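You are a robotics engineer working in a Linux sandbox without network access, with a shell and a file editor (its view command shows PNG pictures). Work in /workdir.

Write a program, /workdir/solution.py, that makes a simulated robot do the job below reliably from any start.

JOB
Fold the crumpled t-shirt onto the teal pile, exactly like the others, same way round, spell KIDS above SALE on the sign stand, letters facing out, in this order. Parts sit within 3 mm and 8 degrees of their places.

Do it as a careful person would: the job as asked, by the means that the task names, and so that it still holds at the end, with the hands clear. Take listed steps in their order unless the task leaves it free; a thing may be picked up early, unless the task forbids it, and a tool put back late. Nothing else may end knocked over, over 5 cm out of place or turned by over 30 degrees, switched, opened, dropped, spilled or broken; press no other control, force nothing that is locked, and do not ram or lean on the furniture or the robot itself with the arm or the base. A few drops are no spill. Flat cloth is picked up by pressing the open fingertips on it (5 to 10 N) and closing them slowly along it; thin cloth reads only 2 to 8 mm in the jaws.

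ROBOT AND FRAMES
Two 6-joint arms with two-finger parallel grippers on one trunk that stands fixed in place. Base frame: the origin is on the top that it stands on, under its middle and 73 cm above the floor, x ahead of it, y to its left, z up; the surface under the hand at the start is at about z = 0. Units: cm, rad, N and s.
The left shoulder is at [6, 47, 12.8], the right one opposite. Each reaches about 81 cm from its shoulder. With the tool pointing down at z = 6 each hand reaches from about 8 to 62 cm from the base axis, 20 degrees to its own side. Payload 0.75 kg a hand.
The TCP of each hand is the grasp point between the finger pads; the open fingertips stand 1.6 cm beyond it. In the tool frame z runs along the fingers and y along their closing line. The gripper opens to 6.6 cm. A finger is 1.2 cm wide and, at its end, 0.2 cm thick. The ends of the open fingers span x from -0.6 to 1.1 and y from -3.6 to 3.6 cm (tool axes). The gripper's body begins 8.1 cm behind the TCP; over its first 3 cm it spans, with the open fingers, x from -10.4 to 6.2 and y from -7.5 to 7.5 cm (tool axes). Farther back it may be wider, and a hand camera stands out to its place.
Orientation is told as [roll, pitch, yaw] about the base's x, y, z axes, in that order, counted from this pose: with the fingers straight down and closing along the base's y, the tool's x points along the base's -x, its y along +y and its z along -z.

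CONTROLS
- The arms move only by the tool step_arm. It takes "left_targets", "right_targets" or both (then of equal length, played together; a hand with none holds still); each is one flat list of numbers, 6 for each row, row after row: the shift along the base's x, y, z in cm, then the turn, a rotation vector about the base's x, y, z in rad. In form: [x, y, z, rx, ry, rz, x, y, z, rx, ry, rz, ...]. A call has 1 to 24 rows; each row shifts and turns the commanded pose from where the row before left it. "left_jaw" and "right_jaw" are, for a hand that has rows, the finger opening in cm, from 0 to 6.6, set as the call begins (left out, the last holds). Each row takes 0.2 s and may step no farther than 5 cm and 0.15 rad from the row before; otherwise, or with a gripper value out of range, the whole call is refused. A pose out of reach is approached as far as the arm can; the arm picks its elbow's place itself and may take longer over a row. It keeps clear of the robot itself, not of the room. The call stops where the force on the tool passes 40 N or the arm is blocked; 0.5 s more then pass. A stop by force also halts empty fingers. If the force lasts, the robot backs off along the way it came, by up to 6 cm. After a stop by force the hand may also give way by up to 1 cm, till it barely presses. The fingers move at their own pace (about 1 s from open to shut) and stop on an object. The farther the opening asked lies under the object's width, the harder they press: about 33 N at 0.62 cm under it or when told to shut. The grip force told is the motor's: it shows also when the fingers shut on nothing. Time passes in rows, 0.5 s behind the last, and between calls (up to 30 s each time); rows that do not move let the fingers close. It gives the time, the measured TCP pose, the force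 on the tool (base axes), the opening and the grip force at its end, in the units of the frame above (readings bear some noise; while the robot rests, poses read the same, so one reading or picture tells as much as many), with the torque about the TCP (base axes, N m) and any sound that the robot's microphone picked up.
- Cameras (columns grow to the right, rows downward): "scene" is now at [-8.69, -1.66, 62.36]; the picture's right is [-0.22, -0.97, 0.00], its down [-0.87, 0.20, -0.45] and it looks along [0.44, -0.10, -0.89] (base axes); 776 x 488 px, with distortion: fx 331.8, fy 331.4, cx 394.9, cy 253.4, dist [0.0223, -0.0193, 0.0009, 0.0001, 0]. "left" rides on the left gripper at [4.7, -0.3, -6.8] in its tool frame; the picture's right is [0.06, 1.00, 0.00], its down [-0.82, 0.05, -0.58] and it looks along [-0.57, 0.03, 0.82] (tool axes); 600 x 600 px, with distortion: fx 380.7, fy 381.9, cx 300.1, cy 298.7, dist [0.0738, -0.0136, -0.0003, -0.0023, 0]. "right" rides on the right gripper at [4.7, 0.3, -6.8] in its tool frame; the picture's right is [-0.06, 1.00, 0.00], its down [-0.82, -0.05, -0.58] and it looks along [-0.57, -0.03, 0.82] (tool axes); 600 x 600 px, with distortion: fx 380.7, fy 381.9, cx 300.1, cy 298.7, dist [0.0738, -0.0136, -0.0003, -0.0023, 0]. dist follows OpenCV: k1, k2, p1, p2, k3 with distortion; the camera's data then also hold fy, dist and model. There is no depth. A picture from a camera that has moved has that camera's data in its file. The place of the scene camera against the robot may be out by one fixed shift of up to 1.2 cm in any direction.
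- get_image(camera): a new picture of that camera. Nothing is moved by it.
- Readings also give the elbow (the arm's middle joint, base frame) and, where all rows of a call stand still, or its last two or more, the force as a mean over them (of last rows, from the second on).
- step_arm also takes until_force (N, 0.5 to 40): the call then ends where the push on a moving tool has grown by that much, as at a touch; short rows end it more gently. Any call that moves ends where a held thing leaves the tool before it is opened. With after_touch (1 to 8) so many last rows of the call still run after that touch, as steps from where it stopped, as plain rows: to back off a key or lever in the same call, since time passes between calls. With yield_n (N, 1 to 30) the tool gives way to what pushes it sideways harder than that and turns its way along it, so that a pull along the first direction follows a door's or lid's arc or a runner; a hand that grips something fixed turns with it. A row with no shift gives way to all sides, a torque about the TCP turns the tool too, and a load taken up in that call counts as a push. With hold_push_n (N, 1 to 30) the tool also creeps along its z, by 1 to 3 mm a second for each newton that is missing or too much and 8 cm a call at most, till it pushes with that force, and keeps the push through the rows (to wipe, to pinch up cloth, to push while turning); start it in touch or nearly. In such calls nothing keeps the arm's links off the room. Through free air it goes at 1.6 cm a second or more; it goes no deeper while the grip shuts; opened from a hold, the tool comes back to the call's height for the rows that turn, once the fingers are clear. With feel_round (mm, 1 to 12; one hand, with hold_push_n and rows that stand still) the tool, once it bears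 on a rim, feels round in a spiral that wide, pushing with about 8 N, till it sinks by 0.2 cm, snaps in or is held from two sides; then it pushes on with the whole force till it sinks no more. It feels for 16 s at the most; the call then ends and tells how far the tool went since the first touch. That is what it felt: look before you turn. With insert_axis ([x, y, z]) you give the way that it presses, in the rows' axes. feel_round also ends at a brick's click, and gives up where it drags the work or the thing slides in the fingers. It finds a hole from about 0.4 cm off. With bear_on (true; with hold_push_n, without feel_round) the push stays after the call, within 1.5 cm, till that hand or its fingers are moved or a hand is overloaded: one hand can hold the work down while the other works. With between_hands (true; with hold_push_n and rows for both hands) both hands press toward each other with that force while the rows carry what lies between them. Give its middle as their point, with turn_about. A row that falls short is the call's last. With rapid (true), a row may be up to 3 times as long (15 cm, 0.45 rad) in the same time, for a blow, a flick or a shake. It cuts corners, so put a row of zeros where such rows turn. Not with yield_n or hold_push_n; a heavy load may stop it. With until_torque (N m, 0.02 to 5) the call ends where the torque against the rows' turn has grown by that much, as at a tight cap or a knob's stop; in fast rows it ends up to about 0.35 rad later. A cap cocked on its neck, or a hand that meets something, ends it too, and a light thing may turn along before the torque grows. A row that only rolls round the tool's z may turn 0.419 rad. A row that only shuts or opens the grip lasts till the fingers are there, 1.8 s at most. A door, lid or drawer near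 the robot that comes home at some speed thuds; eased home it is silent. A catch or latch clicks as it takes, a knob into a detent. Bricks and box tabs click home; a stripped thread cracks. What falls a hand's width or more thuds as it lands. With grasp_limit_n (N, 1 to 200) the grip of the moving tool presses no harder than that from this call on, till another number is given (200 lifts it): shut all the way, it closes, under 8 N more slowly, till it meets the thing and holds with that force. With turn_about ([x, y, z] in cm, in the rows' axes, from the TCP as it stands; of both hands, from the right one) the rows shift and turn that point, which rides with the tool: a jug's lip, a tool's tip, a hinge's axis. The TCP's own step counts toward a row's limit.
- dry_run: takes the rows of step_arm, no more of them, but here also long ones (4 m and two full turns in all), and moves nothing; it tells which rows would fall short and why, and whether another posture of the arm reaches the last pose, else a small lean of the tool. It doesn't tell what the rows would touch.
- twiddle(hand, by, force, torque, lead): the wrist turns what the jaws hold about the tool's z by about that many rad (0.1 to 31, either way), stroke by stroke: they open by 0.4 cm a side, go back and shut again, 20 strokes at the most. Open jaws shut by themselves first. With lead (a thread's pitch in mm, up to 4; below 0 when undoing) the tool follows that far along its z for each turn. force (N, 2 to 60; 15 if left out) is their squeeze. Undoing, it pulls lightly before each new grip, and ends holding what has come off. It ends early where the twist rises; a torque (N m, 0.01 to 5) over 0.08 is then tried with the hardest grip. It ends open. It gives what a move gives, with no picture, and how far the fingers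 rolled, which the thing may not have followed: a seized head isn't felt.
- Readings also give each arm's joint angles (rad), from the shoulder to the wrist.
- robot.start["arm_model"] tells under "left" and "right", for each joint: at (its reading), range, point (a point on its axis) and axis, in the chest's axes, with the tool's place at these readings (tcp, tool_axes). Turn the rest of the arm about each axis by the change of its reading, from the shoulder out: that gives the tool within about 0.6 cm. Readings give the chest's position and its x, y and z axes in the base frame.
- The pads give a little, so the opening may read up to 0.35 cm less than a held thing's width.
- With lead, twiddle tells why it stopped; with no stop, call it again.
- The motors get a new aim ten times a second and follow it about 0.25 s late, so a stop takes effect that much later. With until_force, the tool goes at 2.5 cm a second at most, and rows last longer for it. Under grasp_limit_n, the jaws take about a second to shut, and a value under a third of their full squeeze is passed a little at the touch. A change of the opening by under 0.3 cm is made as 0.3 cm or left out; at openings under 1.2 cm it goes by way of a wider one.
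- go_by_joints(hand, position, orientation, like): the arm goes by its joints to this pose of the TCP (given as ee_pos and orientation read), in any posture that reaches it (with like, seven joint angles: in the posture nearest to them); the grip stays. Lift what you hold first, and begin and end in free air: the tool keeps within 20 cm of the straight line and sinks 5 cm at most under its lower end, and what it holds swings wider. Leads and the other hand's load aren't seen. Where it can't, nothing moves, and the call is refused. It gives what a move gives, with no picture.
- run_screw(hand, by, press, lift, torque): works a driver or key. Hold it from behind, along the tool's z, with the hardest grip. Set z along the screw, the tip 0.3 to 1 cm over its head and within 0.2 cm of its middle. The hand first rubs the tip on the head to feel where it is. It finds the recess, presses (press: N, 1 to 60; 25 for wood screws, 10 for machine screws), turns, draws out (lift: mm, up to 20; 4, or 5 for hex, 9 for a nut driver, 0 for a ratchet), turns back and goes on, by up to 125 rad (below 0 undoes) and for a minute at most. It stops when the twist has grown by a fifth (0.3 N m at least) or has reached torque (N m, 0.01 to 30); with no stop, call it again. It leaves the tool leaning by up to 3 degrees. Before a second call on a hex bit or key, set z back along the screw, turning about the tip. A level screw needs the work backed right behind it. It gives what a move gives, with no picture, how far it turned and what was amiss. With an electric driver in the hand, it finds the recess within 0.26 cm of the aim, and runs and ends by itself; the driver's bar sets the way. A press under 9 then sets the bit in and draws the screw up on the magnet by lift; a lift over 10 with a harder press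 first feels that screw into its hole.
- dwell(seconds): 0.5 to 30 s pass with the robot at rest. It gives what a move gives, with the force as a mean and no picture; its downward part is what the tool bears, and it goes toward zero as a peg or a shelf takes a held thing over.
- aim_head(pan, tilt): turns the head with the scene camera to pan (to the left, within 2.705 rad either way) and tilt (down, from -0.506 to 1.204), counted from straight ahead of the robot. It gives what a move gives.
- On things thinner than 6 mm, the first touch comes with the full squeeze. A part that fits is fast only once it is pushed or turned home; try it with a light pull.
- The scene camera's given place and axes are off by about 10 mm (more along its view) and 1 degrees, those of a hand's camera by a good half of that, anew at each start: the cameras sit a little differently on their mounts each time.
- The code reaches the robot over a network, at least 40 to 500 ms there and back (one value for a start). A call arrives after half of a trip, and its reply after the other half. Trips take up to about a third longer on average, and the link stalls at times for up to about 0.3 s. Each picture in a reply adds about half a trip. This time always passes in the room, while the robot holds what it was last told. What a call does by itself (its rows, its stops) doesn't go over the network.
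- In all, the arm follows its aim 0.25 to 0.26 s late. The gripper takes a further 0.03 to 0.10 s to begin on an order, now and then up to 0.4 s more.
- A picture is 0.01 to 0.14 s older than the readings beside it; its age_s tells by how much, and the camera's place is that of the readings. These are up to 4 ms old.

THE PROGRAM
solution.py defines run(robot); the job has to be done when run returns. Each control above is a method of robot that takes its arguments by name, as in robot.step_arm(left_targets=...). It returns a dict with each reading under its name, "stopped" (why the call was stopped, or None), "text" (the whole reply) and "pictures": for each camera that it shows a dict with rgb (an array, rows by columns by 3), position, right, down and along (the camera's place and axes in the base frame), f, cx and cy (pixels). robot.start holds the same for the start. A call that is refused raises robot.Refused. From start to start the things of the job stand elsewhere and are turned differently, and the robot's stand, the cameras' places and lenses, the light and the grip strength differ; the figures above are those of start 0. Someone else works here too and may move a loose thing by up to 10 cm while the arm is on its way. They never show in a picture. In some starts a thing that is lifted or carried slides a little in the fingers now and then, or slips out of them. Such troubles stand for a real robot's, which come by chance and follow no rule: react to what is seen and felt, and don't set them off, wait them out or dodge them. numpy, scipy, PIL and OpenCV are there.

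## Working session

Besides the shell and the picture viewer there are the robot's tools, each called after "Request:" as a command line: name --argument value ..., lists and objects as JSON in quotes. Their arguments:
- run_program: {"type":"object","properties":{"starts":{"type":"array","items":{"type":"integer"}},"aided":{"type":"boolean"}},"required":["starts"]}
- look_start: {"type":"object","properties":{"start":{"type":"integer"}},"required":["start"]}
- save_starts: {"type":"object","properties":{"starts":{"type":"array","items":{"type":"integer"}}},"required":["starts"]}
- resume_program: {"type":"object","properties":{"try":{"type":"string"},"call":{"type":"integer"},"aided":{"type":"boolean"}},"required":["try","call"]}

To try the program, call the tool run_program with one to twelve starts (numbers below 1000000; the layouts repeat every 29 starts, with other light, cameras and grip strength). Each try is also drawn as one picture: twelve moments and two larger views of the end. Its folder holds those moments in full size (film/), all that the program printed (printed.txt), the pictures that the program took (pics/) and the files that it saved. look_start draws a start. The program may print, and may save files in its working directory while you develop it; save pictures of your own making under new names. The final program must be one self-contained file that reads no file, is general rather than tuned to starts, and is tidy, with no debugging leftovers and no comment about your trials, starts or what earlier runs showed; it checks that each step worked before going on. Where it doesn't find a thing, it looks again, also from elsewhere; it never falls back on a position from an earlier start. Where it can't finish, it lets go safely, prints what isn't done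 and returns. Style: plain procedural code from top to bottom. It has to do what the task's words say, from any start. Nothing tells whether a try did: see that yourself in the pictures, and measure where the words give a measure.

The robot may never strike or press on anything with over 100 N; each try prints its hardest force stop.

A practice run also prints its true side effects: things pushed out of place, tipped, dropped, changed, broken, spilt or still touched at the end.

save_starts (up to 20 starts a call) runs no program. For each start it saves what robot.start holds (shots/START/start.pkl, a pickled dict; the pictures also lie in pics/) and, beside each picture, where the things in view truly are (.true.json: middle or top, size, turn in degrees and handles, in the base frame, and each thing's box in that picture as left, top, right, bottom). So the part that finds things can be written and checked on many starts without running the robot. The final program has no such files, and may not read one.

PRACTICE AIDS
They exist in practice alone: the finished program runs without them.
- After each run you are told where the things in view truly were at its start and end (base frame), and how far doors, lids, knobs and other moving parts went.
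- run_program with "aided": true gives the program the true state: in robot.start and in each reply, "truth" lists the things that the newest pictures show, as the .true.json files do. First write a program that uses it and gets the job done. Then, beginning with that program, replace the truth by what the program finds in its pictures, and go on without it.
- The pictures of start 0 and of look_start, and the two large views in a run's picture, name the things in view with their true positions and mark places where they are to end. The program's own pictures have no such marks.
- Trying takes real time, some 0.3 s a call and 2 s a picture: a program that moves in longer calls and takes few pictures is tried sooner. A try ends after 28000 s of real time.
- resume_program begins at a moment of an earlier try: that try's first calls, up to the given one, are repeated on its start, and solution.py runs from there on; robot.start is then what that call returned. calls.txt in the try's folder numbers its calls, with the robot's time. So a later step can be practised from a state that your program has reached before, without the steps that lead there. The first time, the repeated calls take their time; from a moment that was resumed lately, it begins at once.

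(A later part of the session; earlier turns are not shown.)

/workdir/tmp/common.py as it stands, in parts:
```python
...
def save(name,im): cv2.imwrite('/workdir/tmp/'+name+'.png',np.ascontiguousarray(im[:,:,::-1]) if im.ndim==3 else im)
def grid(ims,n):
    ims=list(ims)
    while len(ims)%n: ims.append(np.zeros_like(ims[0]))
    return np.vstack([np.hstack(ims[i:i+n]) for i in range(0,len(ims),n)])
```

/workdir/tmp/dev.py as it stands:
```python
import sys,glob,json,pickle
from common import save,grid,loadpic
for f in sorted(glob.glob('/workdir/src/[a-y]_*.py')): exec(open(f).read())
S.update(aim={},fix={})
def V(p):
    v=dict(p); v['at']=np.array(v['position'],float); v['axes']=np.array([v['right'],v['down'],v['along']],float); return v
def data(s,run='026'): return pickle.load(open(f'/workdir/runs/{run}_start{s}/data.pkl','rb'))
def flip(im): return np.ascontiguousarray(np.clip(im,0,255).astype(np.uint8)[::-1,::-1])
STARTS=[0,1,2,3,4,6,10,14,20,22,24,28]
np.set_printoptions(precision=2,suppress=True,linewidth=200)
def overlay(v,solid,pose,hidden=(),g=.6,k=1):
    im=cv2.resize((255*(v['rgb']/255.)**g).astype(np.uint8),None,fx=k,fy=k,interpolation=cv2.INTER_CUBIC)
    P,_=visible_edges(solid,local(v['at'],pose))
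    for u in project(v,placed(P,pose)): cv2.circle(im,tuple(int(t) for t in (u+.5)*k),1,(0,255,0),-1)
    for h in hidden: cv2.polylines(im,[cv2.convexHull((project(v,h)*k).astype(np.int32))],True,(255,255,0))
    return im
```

```bash
cd /workdir; for s in 0 1 3 5 7 10; do echo "== $s"; grep -v 'STOP\|TRUE\|nip\|grip' runs/029_start$s/log.txt | cut -c1-130 | sed 's/, /,/g' | tr '\n' '|' | cut -c1-2600; echo; done
```

```text
== 0
[19] pile [34.2,51.18,0.0,0.07,0.0,0.0] lane 0.0 {'left': 1,'right': 0}|[32] the hand does not see the stand|[76] hem [36.17,-6.32] -1.01 0.56|[132] sag 40.09 38.88 7.5 2.71|[134] sag 42.81 41.27 5.25 1.27|[135] sag 44.08 42.41 3.5 0.55|[140] hem [46.74,1.48] 0.03 0.87|[162] sag 43.0 42.21 4.5 0.93|[167] hem [46.66,0.6] 0.03 0.97|[172] hem [46.67,0.63] 0.03 0.98|[186] sag 26.5 25.83 0.5 0.02|[200] hem [35.7,-13.92] -1.61 0.99|[216] sag 26.5 24.95 0.25 0.0|[229] hem [60.3,1.5] 0.0 0.99|[229] pose [25.45,-0.06,0.0,0.05] length 35.16 least 14.67 tips [-34.32,1.65] [-34.47,-1.64]|[229] hem [60.3,1.5] 0.0 0.99|[248] sag 26.5 25.12 0.25 0.0|[259] hem [59.28,-0.03] -0.03 0.98|[259] pose [23.8,0.02,0.0,-0.01] length 35.48 least 14.05 tips [-35.12,2.14] [-34.61,-7.56]|[259] hem [59.27,-0.02] -0.03 0.98|[314] sag 34.28 33.53 5.25 1.57|[316] sag 35.85 34.76 5.0 1.37|[317] sag 37.22 36.16 4.25 0.96|[322] hem [41.02,-12.48] -0.56 0.96|[328] hem [40.84,-12.77] -0.56 0.99|[331] TROUBLE Late()|

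== 1
[18] pile [32.43,46.95,0.0,-0.03,0.0,0.0] lane -4.0 {'left': 0,'right': 1}|[45] hem [36.05,-10.88] -1.01 0.56|[96] sag 43.0 42.32 6.25 1.78|[97] sag 44.78 43.79 5.5 0.22|[102] hem [48.73,0.05] 0.14 0.86|[119] sag 43.0 42.61 6.5 1.92|[120] sag 44.92 44.13 4.75 0.08|[125] hem [48.72,-6.55] -0.07 0.98|[130] hem [48.71,-6.53] -0.07 0.98|[146] sag 26.5 25.79 0.25 0.0|[160] hem [19.35,-0.38] -3.04 0.98|[173] the hem cannot be picked up|[178] hem [35.13,-14.62] -1.61 0.98|[193] sag 26.5 24.97 2.0 0.3|[207] hem [59.93,-3.71] -0.1 1.0|[207] pose [22.17,0.28,0.0,-0.1] length 37.89 least 14.82 tips [-37.31,2.88] [-37.62,-3.33]|[207] hem [59.93,-3.73] -0.1 1.0|[261] sag 37.32 36.67 1.75 0.16|[266] hem [43.63,-11.15] -0.17 0.82|[323] the cloth cannot be picked up|[328] hem [44.53,-9.19] 0.03 0.83|[331] TROUBLE Late()|

== 3
[17] pile [32.64,45.92,0.0,0.03,0.0,0.0] lane -4.0 {'left': 1,'right': 0}|[49] hem [37.03,-13.66] -1.33 0.61|[104] sag 36.41 36.12 4.0 0.87|[109] hem [35.27,14.37] 1.33 0.87|[142] sag 38.96 38.7 1.25 0.08|[147] hem [34.15,14.86] 1.33 0.82|[180] sag 41.18 40.75 2.25 0.25|[186] hem [35.18,11.37] 0.98 0.75|[203] sag 27.54 26.29 3.5 0.88|[208] hem [19.79,-4.93] -3.11 0.93|[241] sag 39.94 39.11 5.0 1.23|[242] sag 41.17 40.07 4.0 0.77|[247] hem [41.57,-14.03] -0.45 0.86|[266] sag 36.42 36.2 3.25 0.58|[270] hem [50.14,-2.49] 0.07 1.0|[276] hem [50.12,-2.5] 0.07 1.0|[289] sag 26.5 25.41 3.25 0.79|[302] hem [57.8,-2.94] 0.03 1.01|[302] pose [14.19,-6.16,0.0,0.07] length 43.74 least 15.38 tips [-42.92,4.24] [-43.54,-5.14]|[316] excess left -2.8|[316] over left [26.27,-4.32,3.13,-1.49,-0.47,-0.05] w 0.39 F [-1.3,3.1,10.4] aim [26.31,-4.22,2.62]|[336] over left [55.08,1.92,3.1,-1.49,0.33,-0.31] w 0.25 F [0.0,-0.1,4.3] aim [54.95,1.86,2.62]|[354] excess right 0.14|[354] over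 right [26.82,-9.53,2.74,0.06,-0.49,0.0] w 0.31 F [-3.9,-4.4,1.6] aim [26.74,-9.8,2.61]|[372] over right [55.81,-8.6,2.85,0.08,0.2,0.15] w 0.25 F [0.5,1.2,1.9] aim [55.89,-8.86,2.74]|[384] edges 7.08 10.39|[405] over left [57.3,3.38,4.16,0.07,0.09,-0.71] w 0.42 F [-9.1,4.7,3.4] aim [58.06,3.91,4.0]|[405] over right [58.73,-9.19,3.53,0.07,-0.02,0.69] w 0.28 F [-9.0,-5.2,-0.1] aim [59.07,-9.65,4.0]|[412] fold 27.96 50.21|[412] edges 10.94 7.94|[424] pushed left [30.99,32.73,2.45,1.56,-0.01,-0.43] w 6.55 F [0.5,0.3,2.2] aim [30.99,32.73,2.45]|[443] pile [28.47,19.59,0.0,-0.11,0.0,0.0] [28.26,17.0,0.0,0.0,0.0,0.0]|[446] hang left [43.59,25.13,28.35,-1.39,-0.14,-1.09] w 0.34 F [5.4,-1.3,1.2] aim [43.21,25.5,29.0]|[446] hang right [41.5,10.8,28.18,1.18,0.17,1.17] w 0.5 F [-4.6,-6.0,-2.3] aim [41.56,10.59,29.0]|[451] laid left [20.47,27.27,7.72,-0.12,-0.07,-0.61] w 0.34 F [3.9,-2.2,-0.1] aim [20.63,27.81,7.0]|[451] laid right [19.48,13.08,6.74,-0.11,-0.0,0.6] w 0.5 F [-0.9,-5.8,1.1] aim [19.02,13.3,7.0]|[470] pushed left [32.86,35.11,2.11,-1.56,-0.03,0.46] w 6.61 F [2.6,-5.1,1.4] aim [32.91,35.73,2.3]|

== 5
[24] pile [31.76,52.28,0.0,-0.01,0.0,0.0] lane 0.0 {'left': 0,'right': 1}|[55] hem [35.57,-6.47] -1.01 0.56|[173] sag 35.79 35.15 9.25 4.5|[174] sag 40.29 39.07 6.75 2.2|[176] sag 42.49 41.28 5.25 1.28|[182] hem [45.29,1.44] 0.1 0.86|[207] sag 43.0 42.08 4.0 0.74|[213] hem [46.75,1.41] 0.07 0.98|[219] hem [46.75,1.43] 0.07 0.98|[235] sag 26.5 26.17 0.25 0.0|[251] hem [34.73,-15.67] -1.54 1.0|[272] sag 26.5 25.15 0.25 0.0|[288] hem [59.0,1.15] 0.03 1.0|[288] pose [23.42,-1.59,0.0,0.07] length 35.7 least 14.48 tips [-34.84,1.5] [-35.42,-4.81]|[288] hem [59.0,1.14] 0.03 1.0|[309] sag 26.5 25.48 0.25 0.0|[323] hem [59.52,-0.09] -0.03 1.01|[323] pose [23.53,0.17,0.0,0.0] length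 35.98 least 15.22 tips [-35.48,3.63] [-35.5,-5.26]|[323] hem [59.52,-0.08] -0.03 1.01|[330] TROUBLE Late()|

== 7
[18] pile [33.42,42.76,0.0,-0.02,0.0,0.0] lane -4.0 {'left': 0,'right': 1}|[46] hem [36.57,-15.95] -0.98 0.56|[103] sag 41.16 40.3 4.0 0.77|[108] hem [43.88,4.49] 0.35 0.84|[143] sag 38.84 37.81 0.25 0.0|[148] hem [53.86,-2.13] -0.07 1.01|[153] hem [53.85,-2.11] -0.07 1.01|[166] sag 26.5 25.83 0.5 0.02|[180] hem [36.74,-13.73] -1.54 1.0|[199] sag 26.5 25.08 0.25 0.0|[213] hem [60.52,-2.7] -0.1 0.98|[213] pose [22.03,1.08,0.0,-0.1] length 38.69 least 13.6 tips [-38.32,2.18] [-38.03,-3.0]|[213] hem [60.52,-2.7] -0.1 0.98|[231] sag 26.5 25.38 0.25 0.0|[244] hem [59.71,-4.1] -0.03 0.98|[244] pose [20.52,-3.07,0.0,-0.03] length 39.2 least 14.45 tips [-38.63,2.36] [-38.77,-2.69]|[244] hem [59.71,-4.1] -0.03 0.98|[301] sag 41.34 40.61 5.25 1.31|[302] sag 42.65 41.76 4.5 0.94|[307] hem [45.35,-6.11] 0.03 0.85|[325] sag 43.0 42.46 9.0 2.0|[326] sag 45.0 44.1 8.0 0.0|[331] hem [53.08,-2.78] 0.03 0.98|[331] TROUBLE Late()|

== 10
[22] pile [32.21,51.67,0.0,-0.05,0.0,0.0] lane 0.0 {'left': 0,'right': 1}|[55] hem [35.82,-6.28] -1.01 0.55|[117] sag 38.42 37.75 5.25 1.41|[118] sag 39.83 38.68 4.8 1.14|[124] hem [37.98,-15.16] -1.19 0.75|[144] sag 40.72 40.08 1.25 0.08|[149] hem [34.52,-19.8] -1.4 0.88|[168] sag 43.0 42.28 4.5 0.93|[174] hem [36.7,-14.64] -0.98 0.81|[194] sag 34.92 34.09 3.25 0.6|[199] hem [35.26,-18.58] -1.5 0.97|[205] hem [34.5,-18.51] -1.54 0.99|[226] sag 26.5 25.02 0.25 0.0|[240] hem [59.59,1.16] -0.07 0.99|[240] pose [23.34,4.62,0.0,-0.1] length 36.42 least 13.99 tips [-35.43,1.32] [-36.42,-2.14]|[240] hem [59.59,1.15] -0.07 0.99|[260] sag 26.5 26.2 0.25 0.0|[273] hem [59.31,1.5] -0.03 0.98|[273] pose [23.69,5.43,0.0,-0.13] length 36.08 least 14.75 tips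 [-35.01,3.27] [-35.75,-2.88]|[273] hem [59.34,1.52] -0.03 0.98|[331] sag 36.09 35.45 11.75 6.98|[331] TROUBLE Late()|
```

```bash
cd /workdir && cat tmp/tops2.py; for s in 0 1 3 5 7 10 12 14 17 20 24 28; do echo $s $(ls runs/029_start$s/pics/*scene.png | wc -l) $(grep -c STOP runs/029_start$s/log.txt); done
```

```text
# usage: tops2.py res x0,x1,y0,y1 ncols RUN:start:i,j,k ...   (corrected camera, 10 cm ticks)
import sys,glob
from dev import *
res=float(sys.argv[1]); x0,x1,y0,y1=[float(v) for v in sys.argv[2].split(',')]; n=int(sys.argv[3]); rows=[]
for a in sys.argv[4:]:
    run,s,idx=a.split(':',2); d=f'/workdir/runs/{run}_start{s}'
    fs=sorted(glob.glob(d+'/pics/*scene.png'),key=lambda f:int(f.split('/')[-1].split('_')[0]))
    num=lambda f:int(f.split('/')[-1].split('_')[0])
    fs=eval('fs['+idx+']') if ':' in idx else [f for f in fs if num(f) in eval('['+idx+']')]
    try: fix=pickle.load(open(d+'/S.pkl','rb'))['fix']['scene']
    except FileNotFoundError: fix=np.zeros(6)
    last=-9
    for f in fs:
        skip=':' in idx and num(f)==last+1; last=num(f)
        if skip: continue
        v=corrected(V(loadpic(f[:-4])),fix); im=flip(sample(v,level_grid((x0,x1),(y0,y1),.4,res)))
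        H,W=im.shape[:2]
        for x in range(-100,100,10):
            for y in range(-100,100,10): cv2.circle(im,(int(W-1-(y-y0)/res),int(H-1-(x-x0)/res)),1,(255,0,0) if y else (255,255,255),-1)
        cv2.putText(im,f'{s}:{num(f)}',(2,12),0,.45,(255,255,0)); rows.append(im)
save('m',grid(rows,min(n,len(rows))))
0 45 0
1 43 0
3 58 1
5 39 0
7 45 0
10 42 0
12 50 0
14 40 0
17 45 0
20 56 0
24 44 0
28 44 1
```

```bash
cd /workdir/tmp && python tops2.py .3 4,68,-36,36 6 029:0:-16: 029:5:-12: && cp m.png m0.png; cd ..; for s in 12 14 17 20 24 28; do echo "== $s"; grep -v 'STOP\|TRUE\|nip\|grip\|sag\|over\|hang\|laid\|pushed' runs/029_start$s/log.txt | cut -c1-100 | sed 's/, /,/g; s/hem \[[^]]*\]/h/; s/tips.*//' | tr '\n' '|' | cut -c1-1300; echo; done
```

```text
== 12
[18] pile [32.11,49.96,0.0,0.19,0.0,0.0] lane -0.5 {'left': 1,'right': 0}|[51] h -0.98 0.57|[114] h 0.1 0.86|[136] h 0.07 0.97|[141] h 0.07 0.97|[167] h -1.61 0.98|[199] h 0.03 1.0|[199] pose [23.31,-6.33,0.0,0.13] length 37.25 least 14.91 |[199] h 0.03 1.0|[228] h 0.03 0.98|[228] pose [21.52,-10.39,0.0,0.21] length 38.55 least 10.95 |[228] h 0.03 0.98|[289] h -0.52 0.95|[311] h 0.42 0.84|[334] h -0.07 0.98|[334] TROUBLE Late()|

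== 14
[18] pile [32.86,49.7,0.0,0.03,0.0,0.0] lane 0.0 {'left': 1,'right': 0}|[46] h -1.01 0.55|[104] h 0.1 0.89|[126] h -0.03 0.99|[131] h -0.03 0.99|[157] h -1.54 0.99|[189] h -0.03 0.99|[189] pose [20.44,5.11,0.0,-0.12] length 40.09 least 11.33 |[189] h -0.03 0.99|[217] h -0.07 0.99|[217] pose [20.22,6.48,0.0,-0.18] length 40.54 least 13.05 |[233] excess left 2.25|[234] excess left -0.7|[300] TROUBLE Trouble('the edge cannot be picked up')|

== 17
[18] pile [33.12,52.45,0.0,-0.04,0.0,0.0] lane 0.0 {'left': 1,'right': 0}|[41] h -1.05 0.55|[139] h 0.07 0.85|[161] h 0.1 0.99|[166] h 0.1 0.99|[197] h -1.57 0.98|[228] h -0.07 0.98|[228] pose [22.54,0.99,0.0,-0.01] length 36.55 least 14.06 |[228] h -0.07 0.98|[254] h 0.0 0.98|[254] pose [22.7,-1.8,0.0,0.07] length 36.4 least 14.49 |[254] h 0.0 0.98|[312] h -0.59 0.82|[331] TROUBLE Late()|

== 20
[19] pile [29.79,46.85,0.0,-0.04,0.0,0.0] lane -4.0 {'left': 0,'right': 1}|[28] the hand does not see the stand|[58] h 2.27 0.6|[117] h -0.49 0.87|[141] h -0.66 0.81|[165] h 3.11 0.67|[189] h 3.11 0.92|[227] h 1.19 0.9|[251] h 0.03 1.0|[256] h 0.03 1.0|[282] h 0.03 1.0|[282] pose [13.96,-4.56,0.0,0.03] length 43.91 least 14.99 |[294] excess left -0.23|[335] excess right -3.06|[367] edges 8.62 6.68|[397] fold 26.37 48.25|[397] edges 9.82 10.44|[430] pile [25.35,17.32,0.0,-0.14,0.0,0.0] [26.63,17.0,0.0,0.0,0.0,0.0]|

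== 24
[19] pile [32.15,41.23,0.0,0.12,0.0,0.0] lane -4.0 {'left': 0,'right': 1}|[54] h 2.27 0.61|[118] h 0.03 0.75|[142] h 1.95 0.91|[166] h -0.49 0.87|[191] h 1.64 0.92|[218] h -0.14 0.87|[243] h -0.03 1.0|[248] h -0.03 1.0|[277] h -1.57 0.98|[309] h -0.03 1.0|[309] pose [20.77,-1.57,0.0,-0.09] length 38.9 least 14.89 |[309] h -0.03 1.0|[332] TROUBLE Late()|

== 28
[17] pile [34.46,40.93,0.0,-0.09,0.0,0.0] lane -4.0 {'left': 0,'right': 1}|[47] h -0.94 0.58|[103] h 0.07 0.88|[124] h -0.03 0.98|[129] h -0.03 0.98|[155] h -1.61 0.99|[188] h -0.03 1.0|[188] pose [22.78,-2.02,0.0,-0.04] length 37.94 least 14.62 |[188] h -0.03 1.0|[210] the cloth has slipped|[217] h -1.43 0.76|[310] h 1.22 0.88|[333] h -0.07 0.97|[333] TROUBLE Late()|
```

View /workdir/tmp/m0.png

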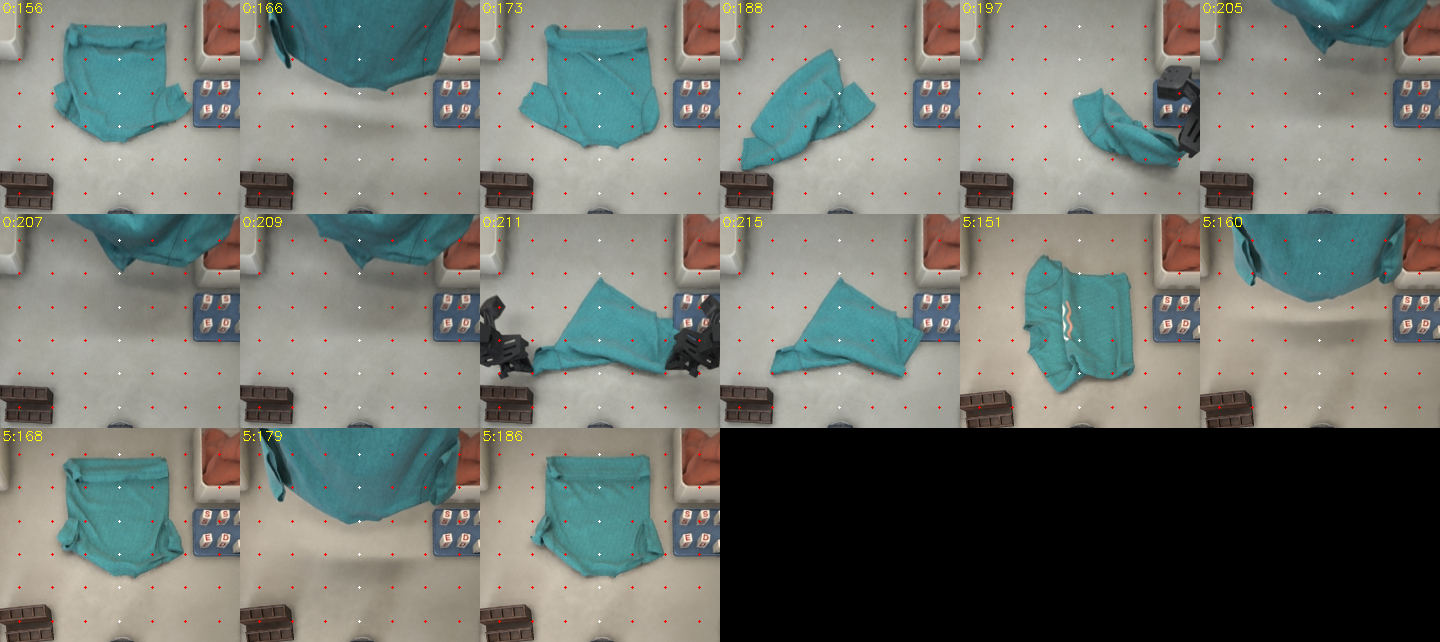

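```bash
cd /workdir/tmp && ls ../runs/029_start5/pics | grep scene.png | tr '\n' ' '; cat > raw.py <<'E'
# usage: raw.py scale ncols x0,x1,y0,y1 RUN:start:i,j,k
import sys,glob
from dev import *
k=float(sys.argv[1]); n=int(sys.argv[2]); x0,x1,y0,y1=[int(v) for v in sys.argv[3].split(',')]; rows=[]
for a in sys.argv[4:]:
    run,s,idx=a.split(':',2)
    for i in idx.split(','):
        f=glob.glob(f'/workdir/runs/{run}_start{s}/pics/{int(i):03d}_*.png')[0]
        im=cv2.resize(cv2.imread(f)[y0:y1,x0:x1,::-1],None,fx=k,fy=k,interpolation=cv2.INTER_AREA if k<1 else cv2.INTER_CUBIC)
        cv2.putText(im,f'{s}:{i}',(2,12),0,.45,(255,255,0)); rows.append(im)
save('m',grid(rows,min(n,len(rows))))
E

```

```text
000_scene.png 003_scene.png 005_scene.png 007_scene.png 010_scene.png 018_scene.png 019_scene.png 020_scene.png 040_scene.png 041_scene.png 042_scene.png 056_scene.png 068_scene.png 078_scene.png 088_scene.png 089_scene.png 100_scene.png 109_scene.png 111_scene.png 113_scene.png 115_scene.png 119_scene.png 128_scene.png 130_scene.png 134_scene.png 143_scene.png 144_scene.png 151_scene.png 160_scene.png 161_scene.png 168_scene.png 169_scene.png 170_scene.png 179_scene.png 180_scene.png 186_scene.png 187_scene.png 188_scene.png 189_scene.png 
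```

```bash
cd /workdir/tmp && python raw.py .9 4 190,590,0,380 029:5:134,143,151,160,168,179,186 029:3:$(ls ../runs/029_start3/pics | grep scene.png | cut -c1-3 | sed -n '37p'); grep 'nip' ../runs/029_start5/log.txt | tail -8 | cut -c1-140; ls ../runs/029_start3/pics | grep scene.png | cut -c1-3| tr '\n' ' '
```

```text
[168] nip left [37.16, 2.23, 1.61, -0.36, -0.0, 0.01] w 0.28 F [-2.1, 3.4, 5.1] aim [37.16, 2.23, 1.11]
[203] nip right [45.48, -13.04, 1.69, 0.71, -0.0, 0.0] w 0.28 F [2.9, 1.9, 5.0] aim [45.48, -13.04, 1.19]
[230] nip left [43.29, 15.57, 1.89, 0.06, 0.0, -0.0] w 0.22 F [-0.8, 0.1, 5.7] aim [43.29, 15.57, 1.39]
[230] nip right [46.06, -12.24, 1.79, 0.07, -0.0, 0.0] w 0.38 F [0.3, 2.4, 5.5] aim [46.06, -12.24, 1.29]
[266] nip left [22.04, -13.73, 1.63, -1.52, 0.01, -0.29] w 0.56 F [0.7, 3.5, 6.3] aim [22.04, -13.73, 1.13]
[266] nip right [48.11, -12.38, 1.93, 1.6, -0.0, -0.0] w 0.44 F [1.6, 1.4, 5.6] aim [48.11, -12.38, 1.43]
[304] nip left [55.71, 13.25, 2.14, 0.02, 0.2, 0.01] w 0.62 F [-1.8, -0.7, 5.7] aim [55.71, 13.25, 1.64]
[304] nip right [56.15, -11.33, 1.91, 0.04, 0.25, 0.01] w 0.56 F [-4.5, -1.9, 5.4] aim [56.15, -11.33, 1.41]
000 003 005 007 010 018 019 020 050 051 052 067 076 077 087 089 093 104 113 115 119 129 138 140 144 152 154 158 168 177 179 181 185 194 196 200 208 209 215 216 217 218 226 232 246 253 259 272 273 288 289 290 299 307 309 311 315 324 
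```

View /workdir/tmp/m.png

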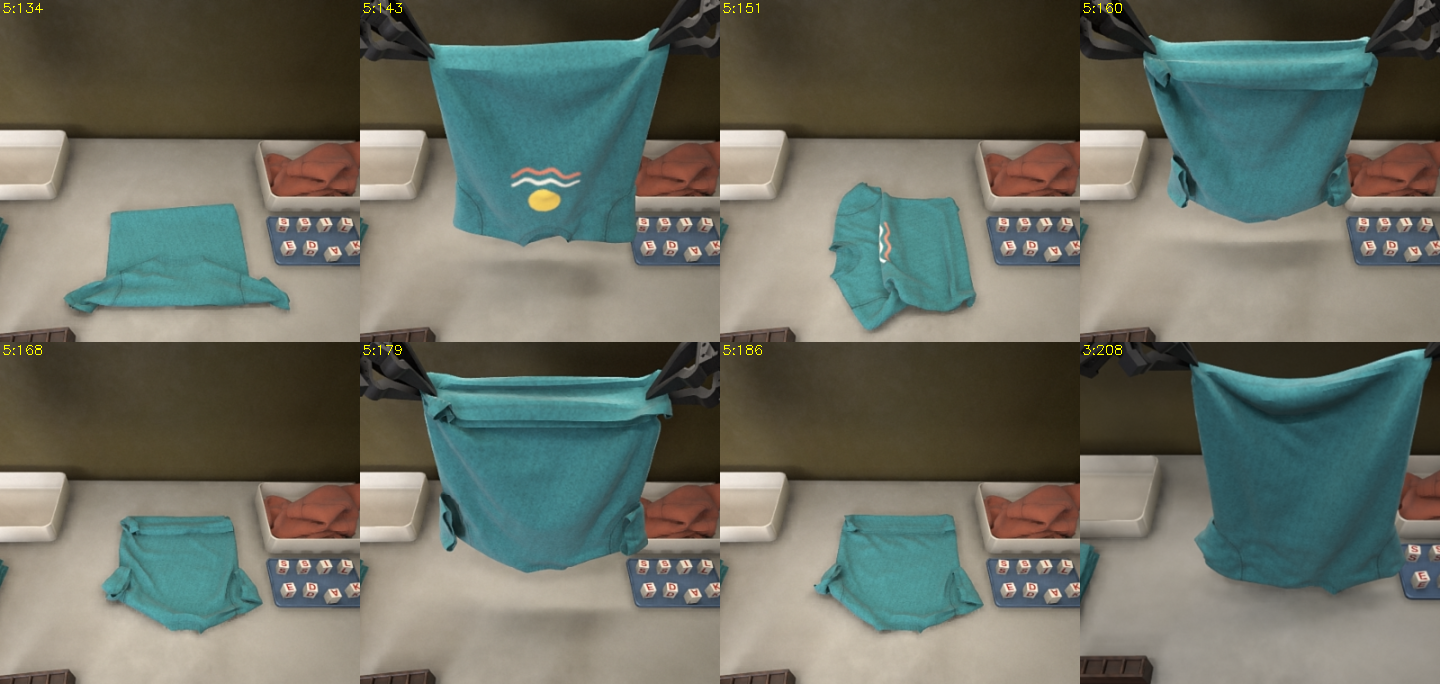

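```bash
cd /workdir/tmp && python tops2.py .2 8,66,-30,26 5 029:3:217,226,232,246,253,259,272,273,288,289,290 ; cp m.png m0.png;  ls ../runs/029_start20/pics | grep scene.png | cut -c1-3| tr '\n' ' '; python tops2.py .2 8,66,-30,26 5 029:20:-21:-6; grep 'nip\|over\|excess' ../runs/029_start20/log.txt | tail -21 | cut -c1-140
```

```text
000 003 005 007 010 018 019 020 033 051 052 053 066 076 077 087 089 093 102 104 108 117 119 123 132 134 138 148 156 158 162 171 173 177 186 187 193 194 195 196 203 209 222 230 236 249 250 265 266 267 277 285 287 289 293 303 [203] nip right [55.38, -15.79, 1.59, 0.56, 0.09, 0.05] w 0.0 F [-5.6, -4.4, 11.7] aim [55.38, -15.79, 1.09]
[218] nip right [51.42, -18.64, 1.92, 1.15, 0.01, 0.01] w 0.19 F [-1.4, -0.4, 7.4] aim [51.42, -18.64, 1.42]
[242] nip left [48.71, 5.19, 1.89, -0.77, 0.1, -0.1] w 0.23 F [-2.6, 0.9, 7.1] aim [48.71, 5.19, 1.39]
[266] nip left [49.28, 10.82, 1.76, 0.03, 0.0, -0.0] w 0.21 F [-0.5, -0.8, 7.5] aim [49.28, 10.82, 1.26]
[266] nip right [50.92, -15.87, 1.95, 0.04, -0.0, 0.0] w 0.17 F [1.3, 0.7, 6.6] aim [50.92, -15.87, 1.45]
[291] nip left [24.77, 13.49, 2.19, 0.04, 0.0, 0.01] w 0.25 F [-1.4, 4.0, 6.0] aim [24.77, 13.49, 1.69]
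[294] excess left -0.23
[294] over left [25.95, -2.07, 2.59, 0.04, -0.49, 0.01] w 0.25 F [-4.3, 7.0, 0.3] aim [26.13, -1.92, 2.61]
[310] nip left [54.56, 6.61, 2.15, 0.02, 0.35, 0.01] w 0.21 F [-5.8, 6.4, 3.9] aim [54.56, 6.61, 1.65]
[312] over left [55.07, 3.0, 2.57, 0.04, 0.3, -0.27] w 0.21 F [2.2, -1.2, 1.5] aim [55.15, 2.83, 2.64]
[330] nip right [26.06, -21.72, 1.96, 1.6, -0.01, -0.0] w 0.44 F [-0.4, 0.1, 7.6] aim [26.06, -21.72, 1.46]
[335] excess right -3.06
[335] over right [26.24, -6.19, 2.54, 1.6, -0.49, -0.01] w 0.4 F [-3.9, -5.2, 1.4] aim [26.28, -6.16, 2.61]
[356] nip right [50.55, -18.81, 1.73, 1.61, -0.0, -0.0] w 0.55 F [-2.7, -1.9, 5.8] aim [50.55, -18.81, 1.23]
[359] over right [55.58, -8.2, 2.93, 1.61, 0.21, 0.16] w 0.27 F [-0.2, 0.3, 1.2] aim [55.65, -7.9, 2.74]
[381] nip left [19.26, 3.02, 2.02, -3.11, -0.0, -0.18] w 0.32 F [-1.5, 4.9, 6.0] aim [19.26, 3.02, 1.52]
[381] nip right [19.64, -10.0, 2.08, 3.17, -0.02, 0.19] w 0.27 F [-1.4, -3.0, 5.3] aim [19.64, -10.0, 1.58]
[389] over left [57.57, 3.47, 3.45, 0.03, 0.09, -0.73] w 0.3 F [-4.1, 2.3, 1.3] aim [58.21, 3.71, 4.0]
[389] over right [58.19, -9.55, 3.57, 0.03, -0.03, 0.68] w 0.25 F [-10.5, -4.4, -0.6] aim [58.66, -9.88, 4.0]
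[426] nip left [42.71, 2.99, 2.29, 0.05, -0.0, -0.18] w 0.63 F [-4.3, 6.9, 4.8] aim [42.71, 2.99, 1.79]
[426] nip right [42.84, -10.75, 2.23, 0.03, -0.01, 0.18] w 0.46 F [-4.4, -6.0, 7.8] aim [42.84, -10.75, 1.73]
```

View /workdir/tmp/m0.png

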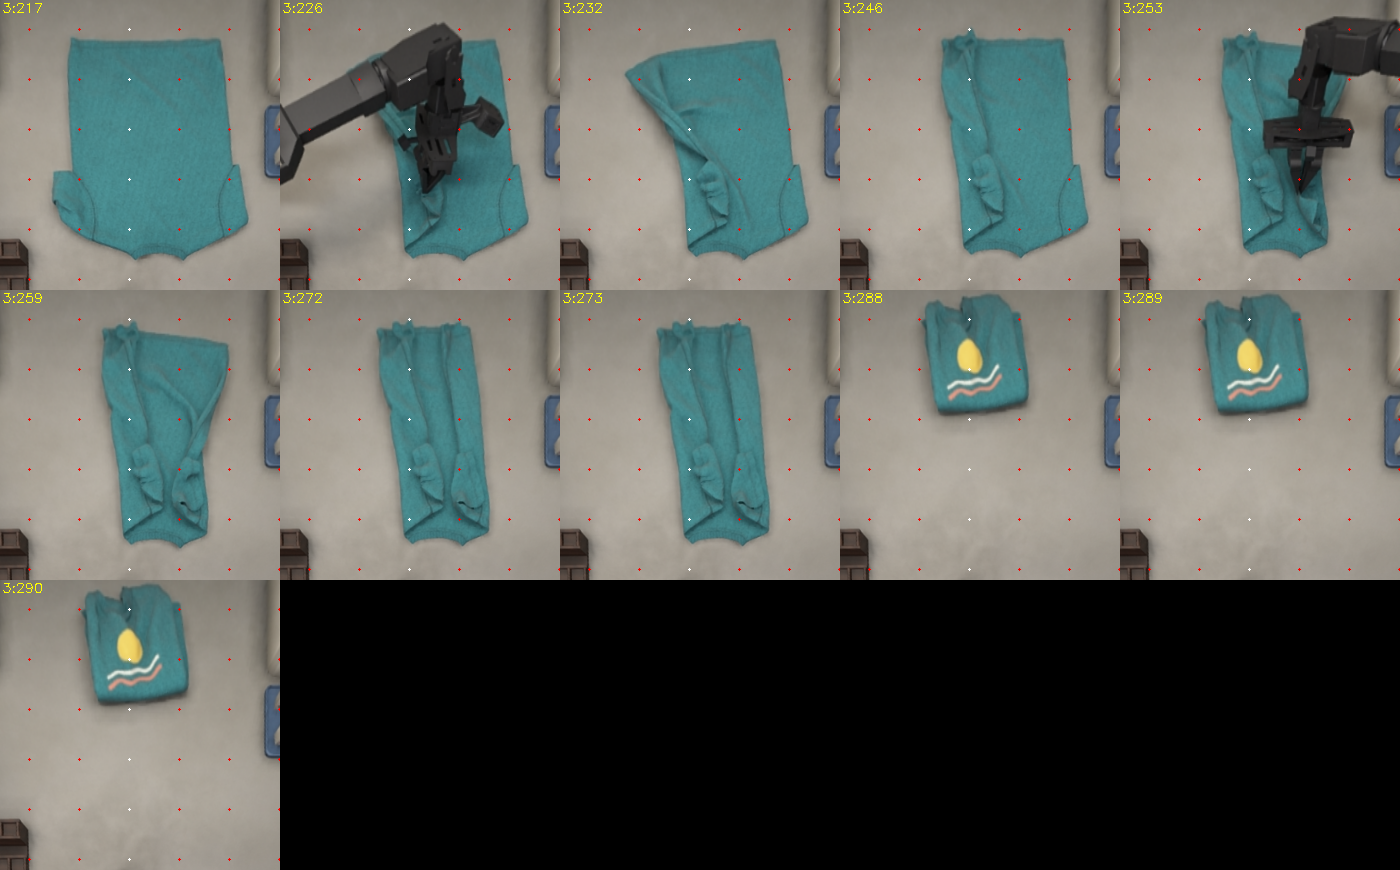

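View /workdir/tmp/m.png

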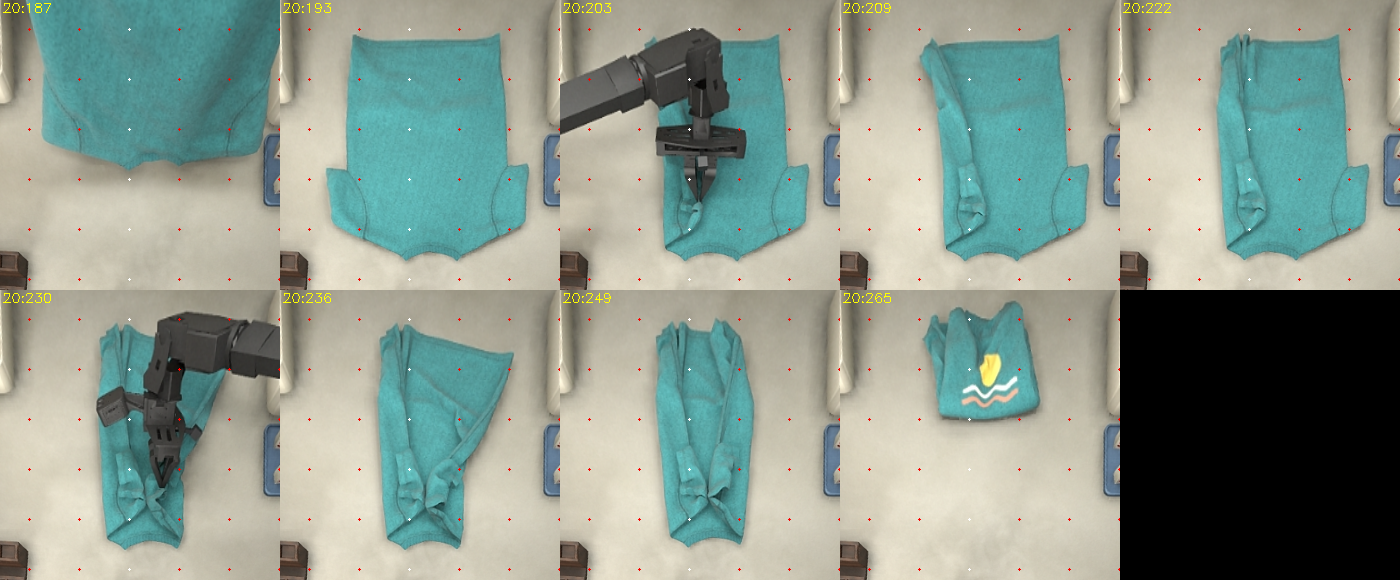

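```bash
cd /workdir; ls runs | tr '\n' ' '; ls runs/029_start3 runs/029_start3/film
```

```text
003_start4 004_start4 005_start0 005_start1 005_start3 005_start7 006_start7 007_start7 008_start7 009_start0 009_start21 009_start9 010_start7 011_start7 012_start7 013_start7 014_start7 015_start7 016_start7 017_start7 018_start7 019_start7 020_start7 021_start7 022_start7 023_start7 024_start7 025_start7 026_start0 026_start1 026_start10 026_start14 026_start2 026_start20 026_start22 026_start24 026_start28 026_start3 026_start4 026_start6 027_start0 027_start20 027_start3 027_start7 028_start0 028_start10 028_start14 028_start20 028_start24 028_start28 028_start3 028_start7 029_start0 029_start1 029_start10 029_start12 029_start14 029_start17 029_start20 029_start24 029_start28 029_start3 029_start5 029_start7 runs/029_start3:
S.pkl
calls.txt
film
film.png
log.txt
pics
printed.txt
solution.py

runs/029_start3/film:
00_0s.png
01_42s.png
02_104s.png
03_177s.png
04_241s.png
05_266s.png
06_303s.png
07_362s.png
08_405s.png
09_412s.png
10_451s.png
11_476s.png
```

```bash
cd /workdir/tmp && python raw.py 1.3 4 60,460,80,380 029:3:307,309,311,315,324 029:20:285,287,289,293,303
```

```text
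(no output)
```

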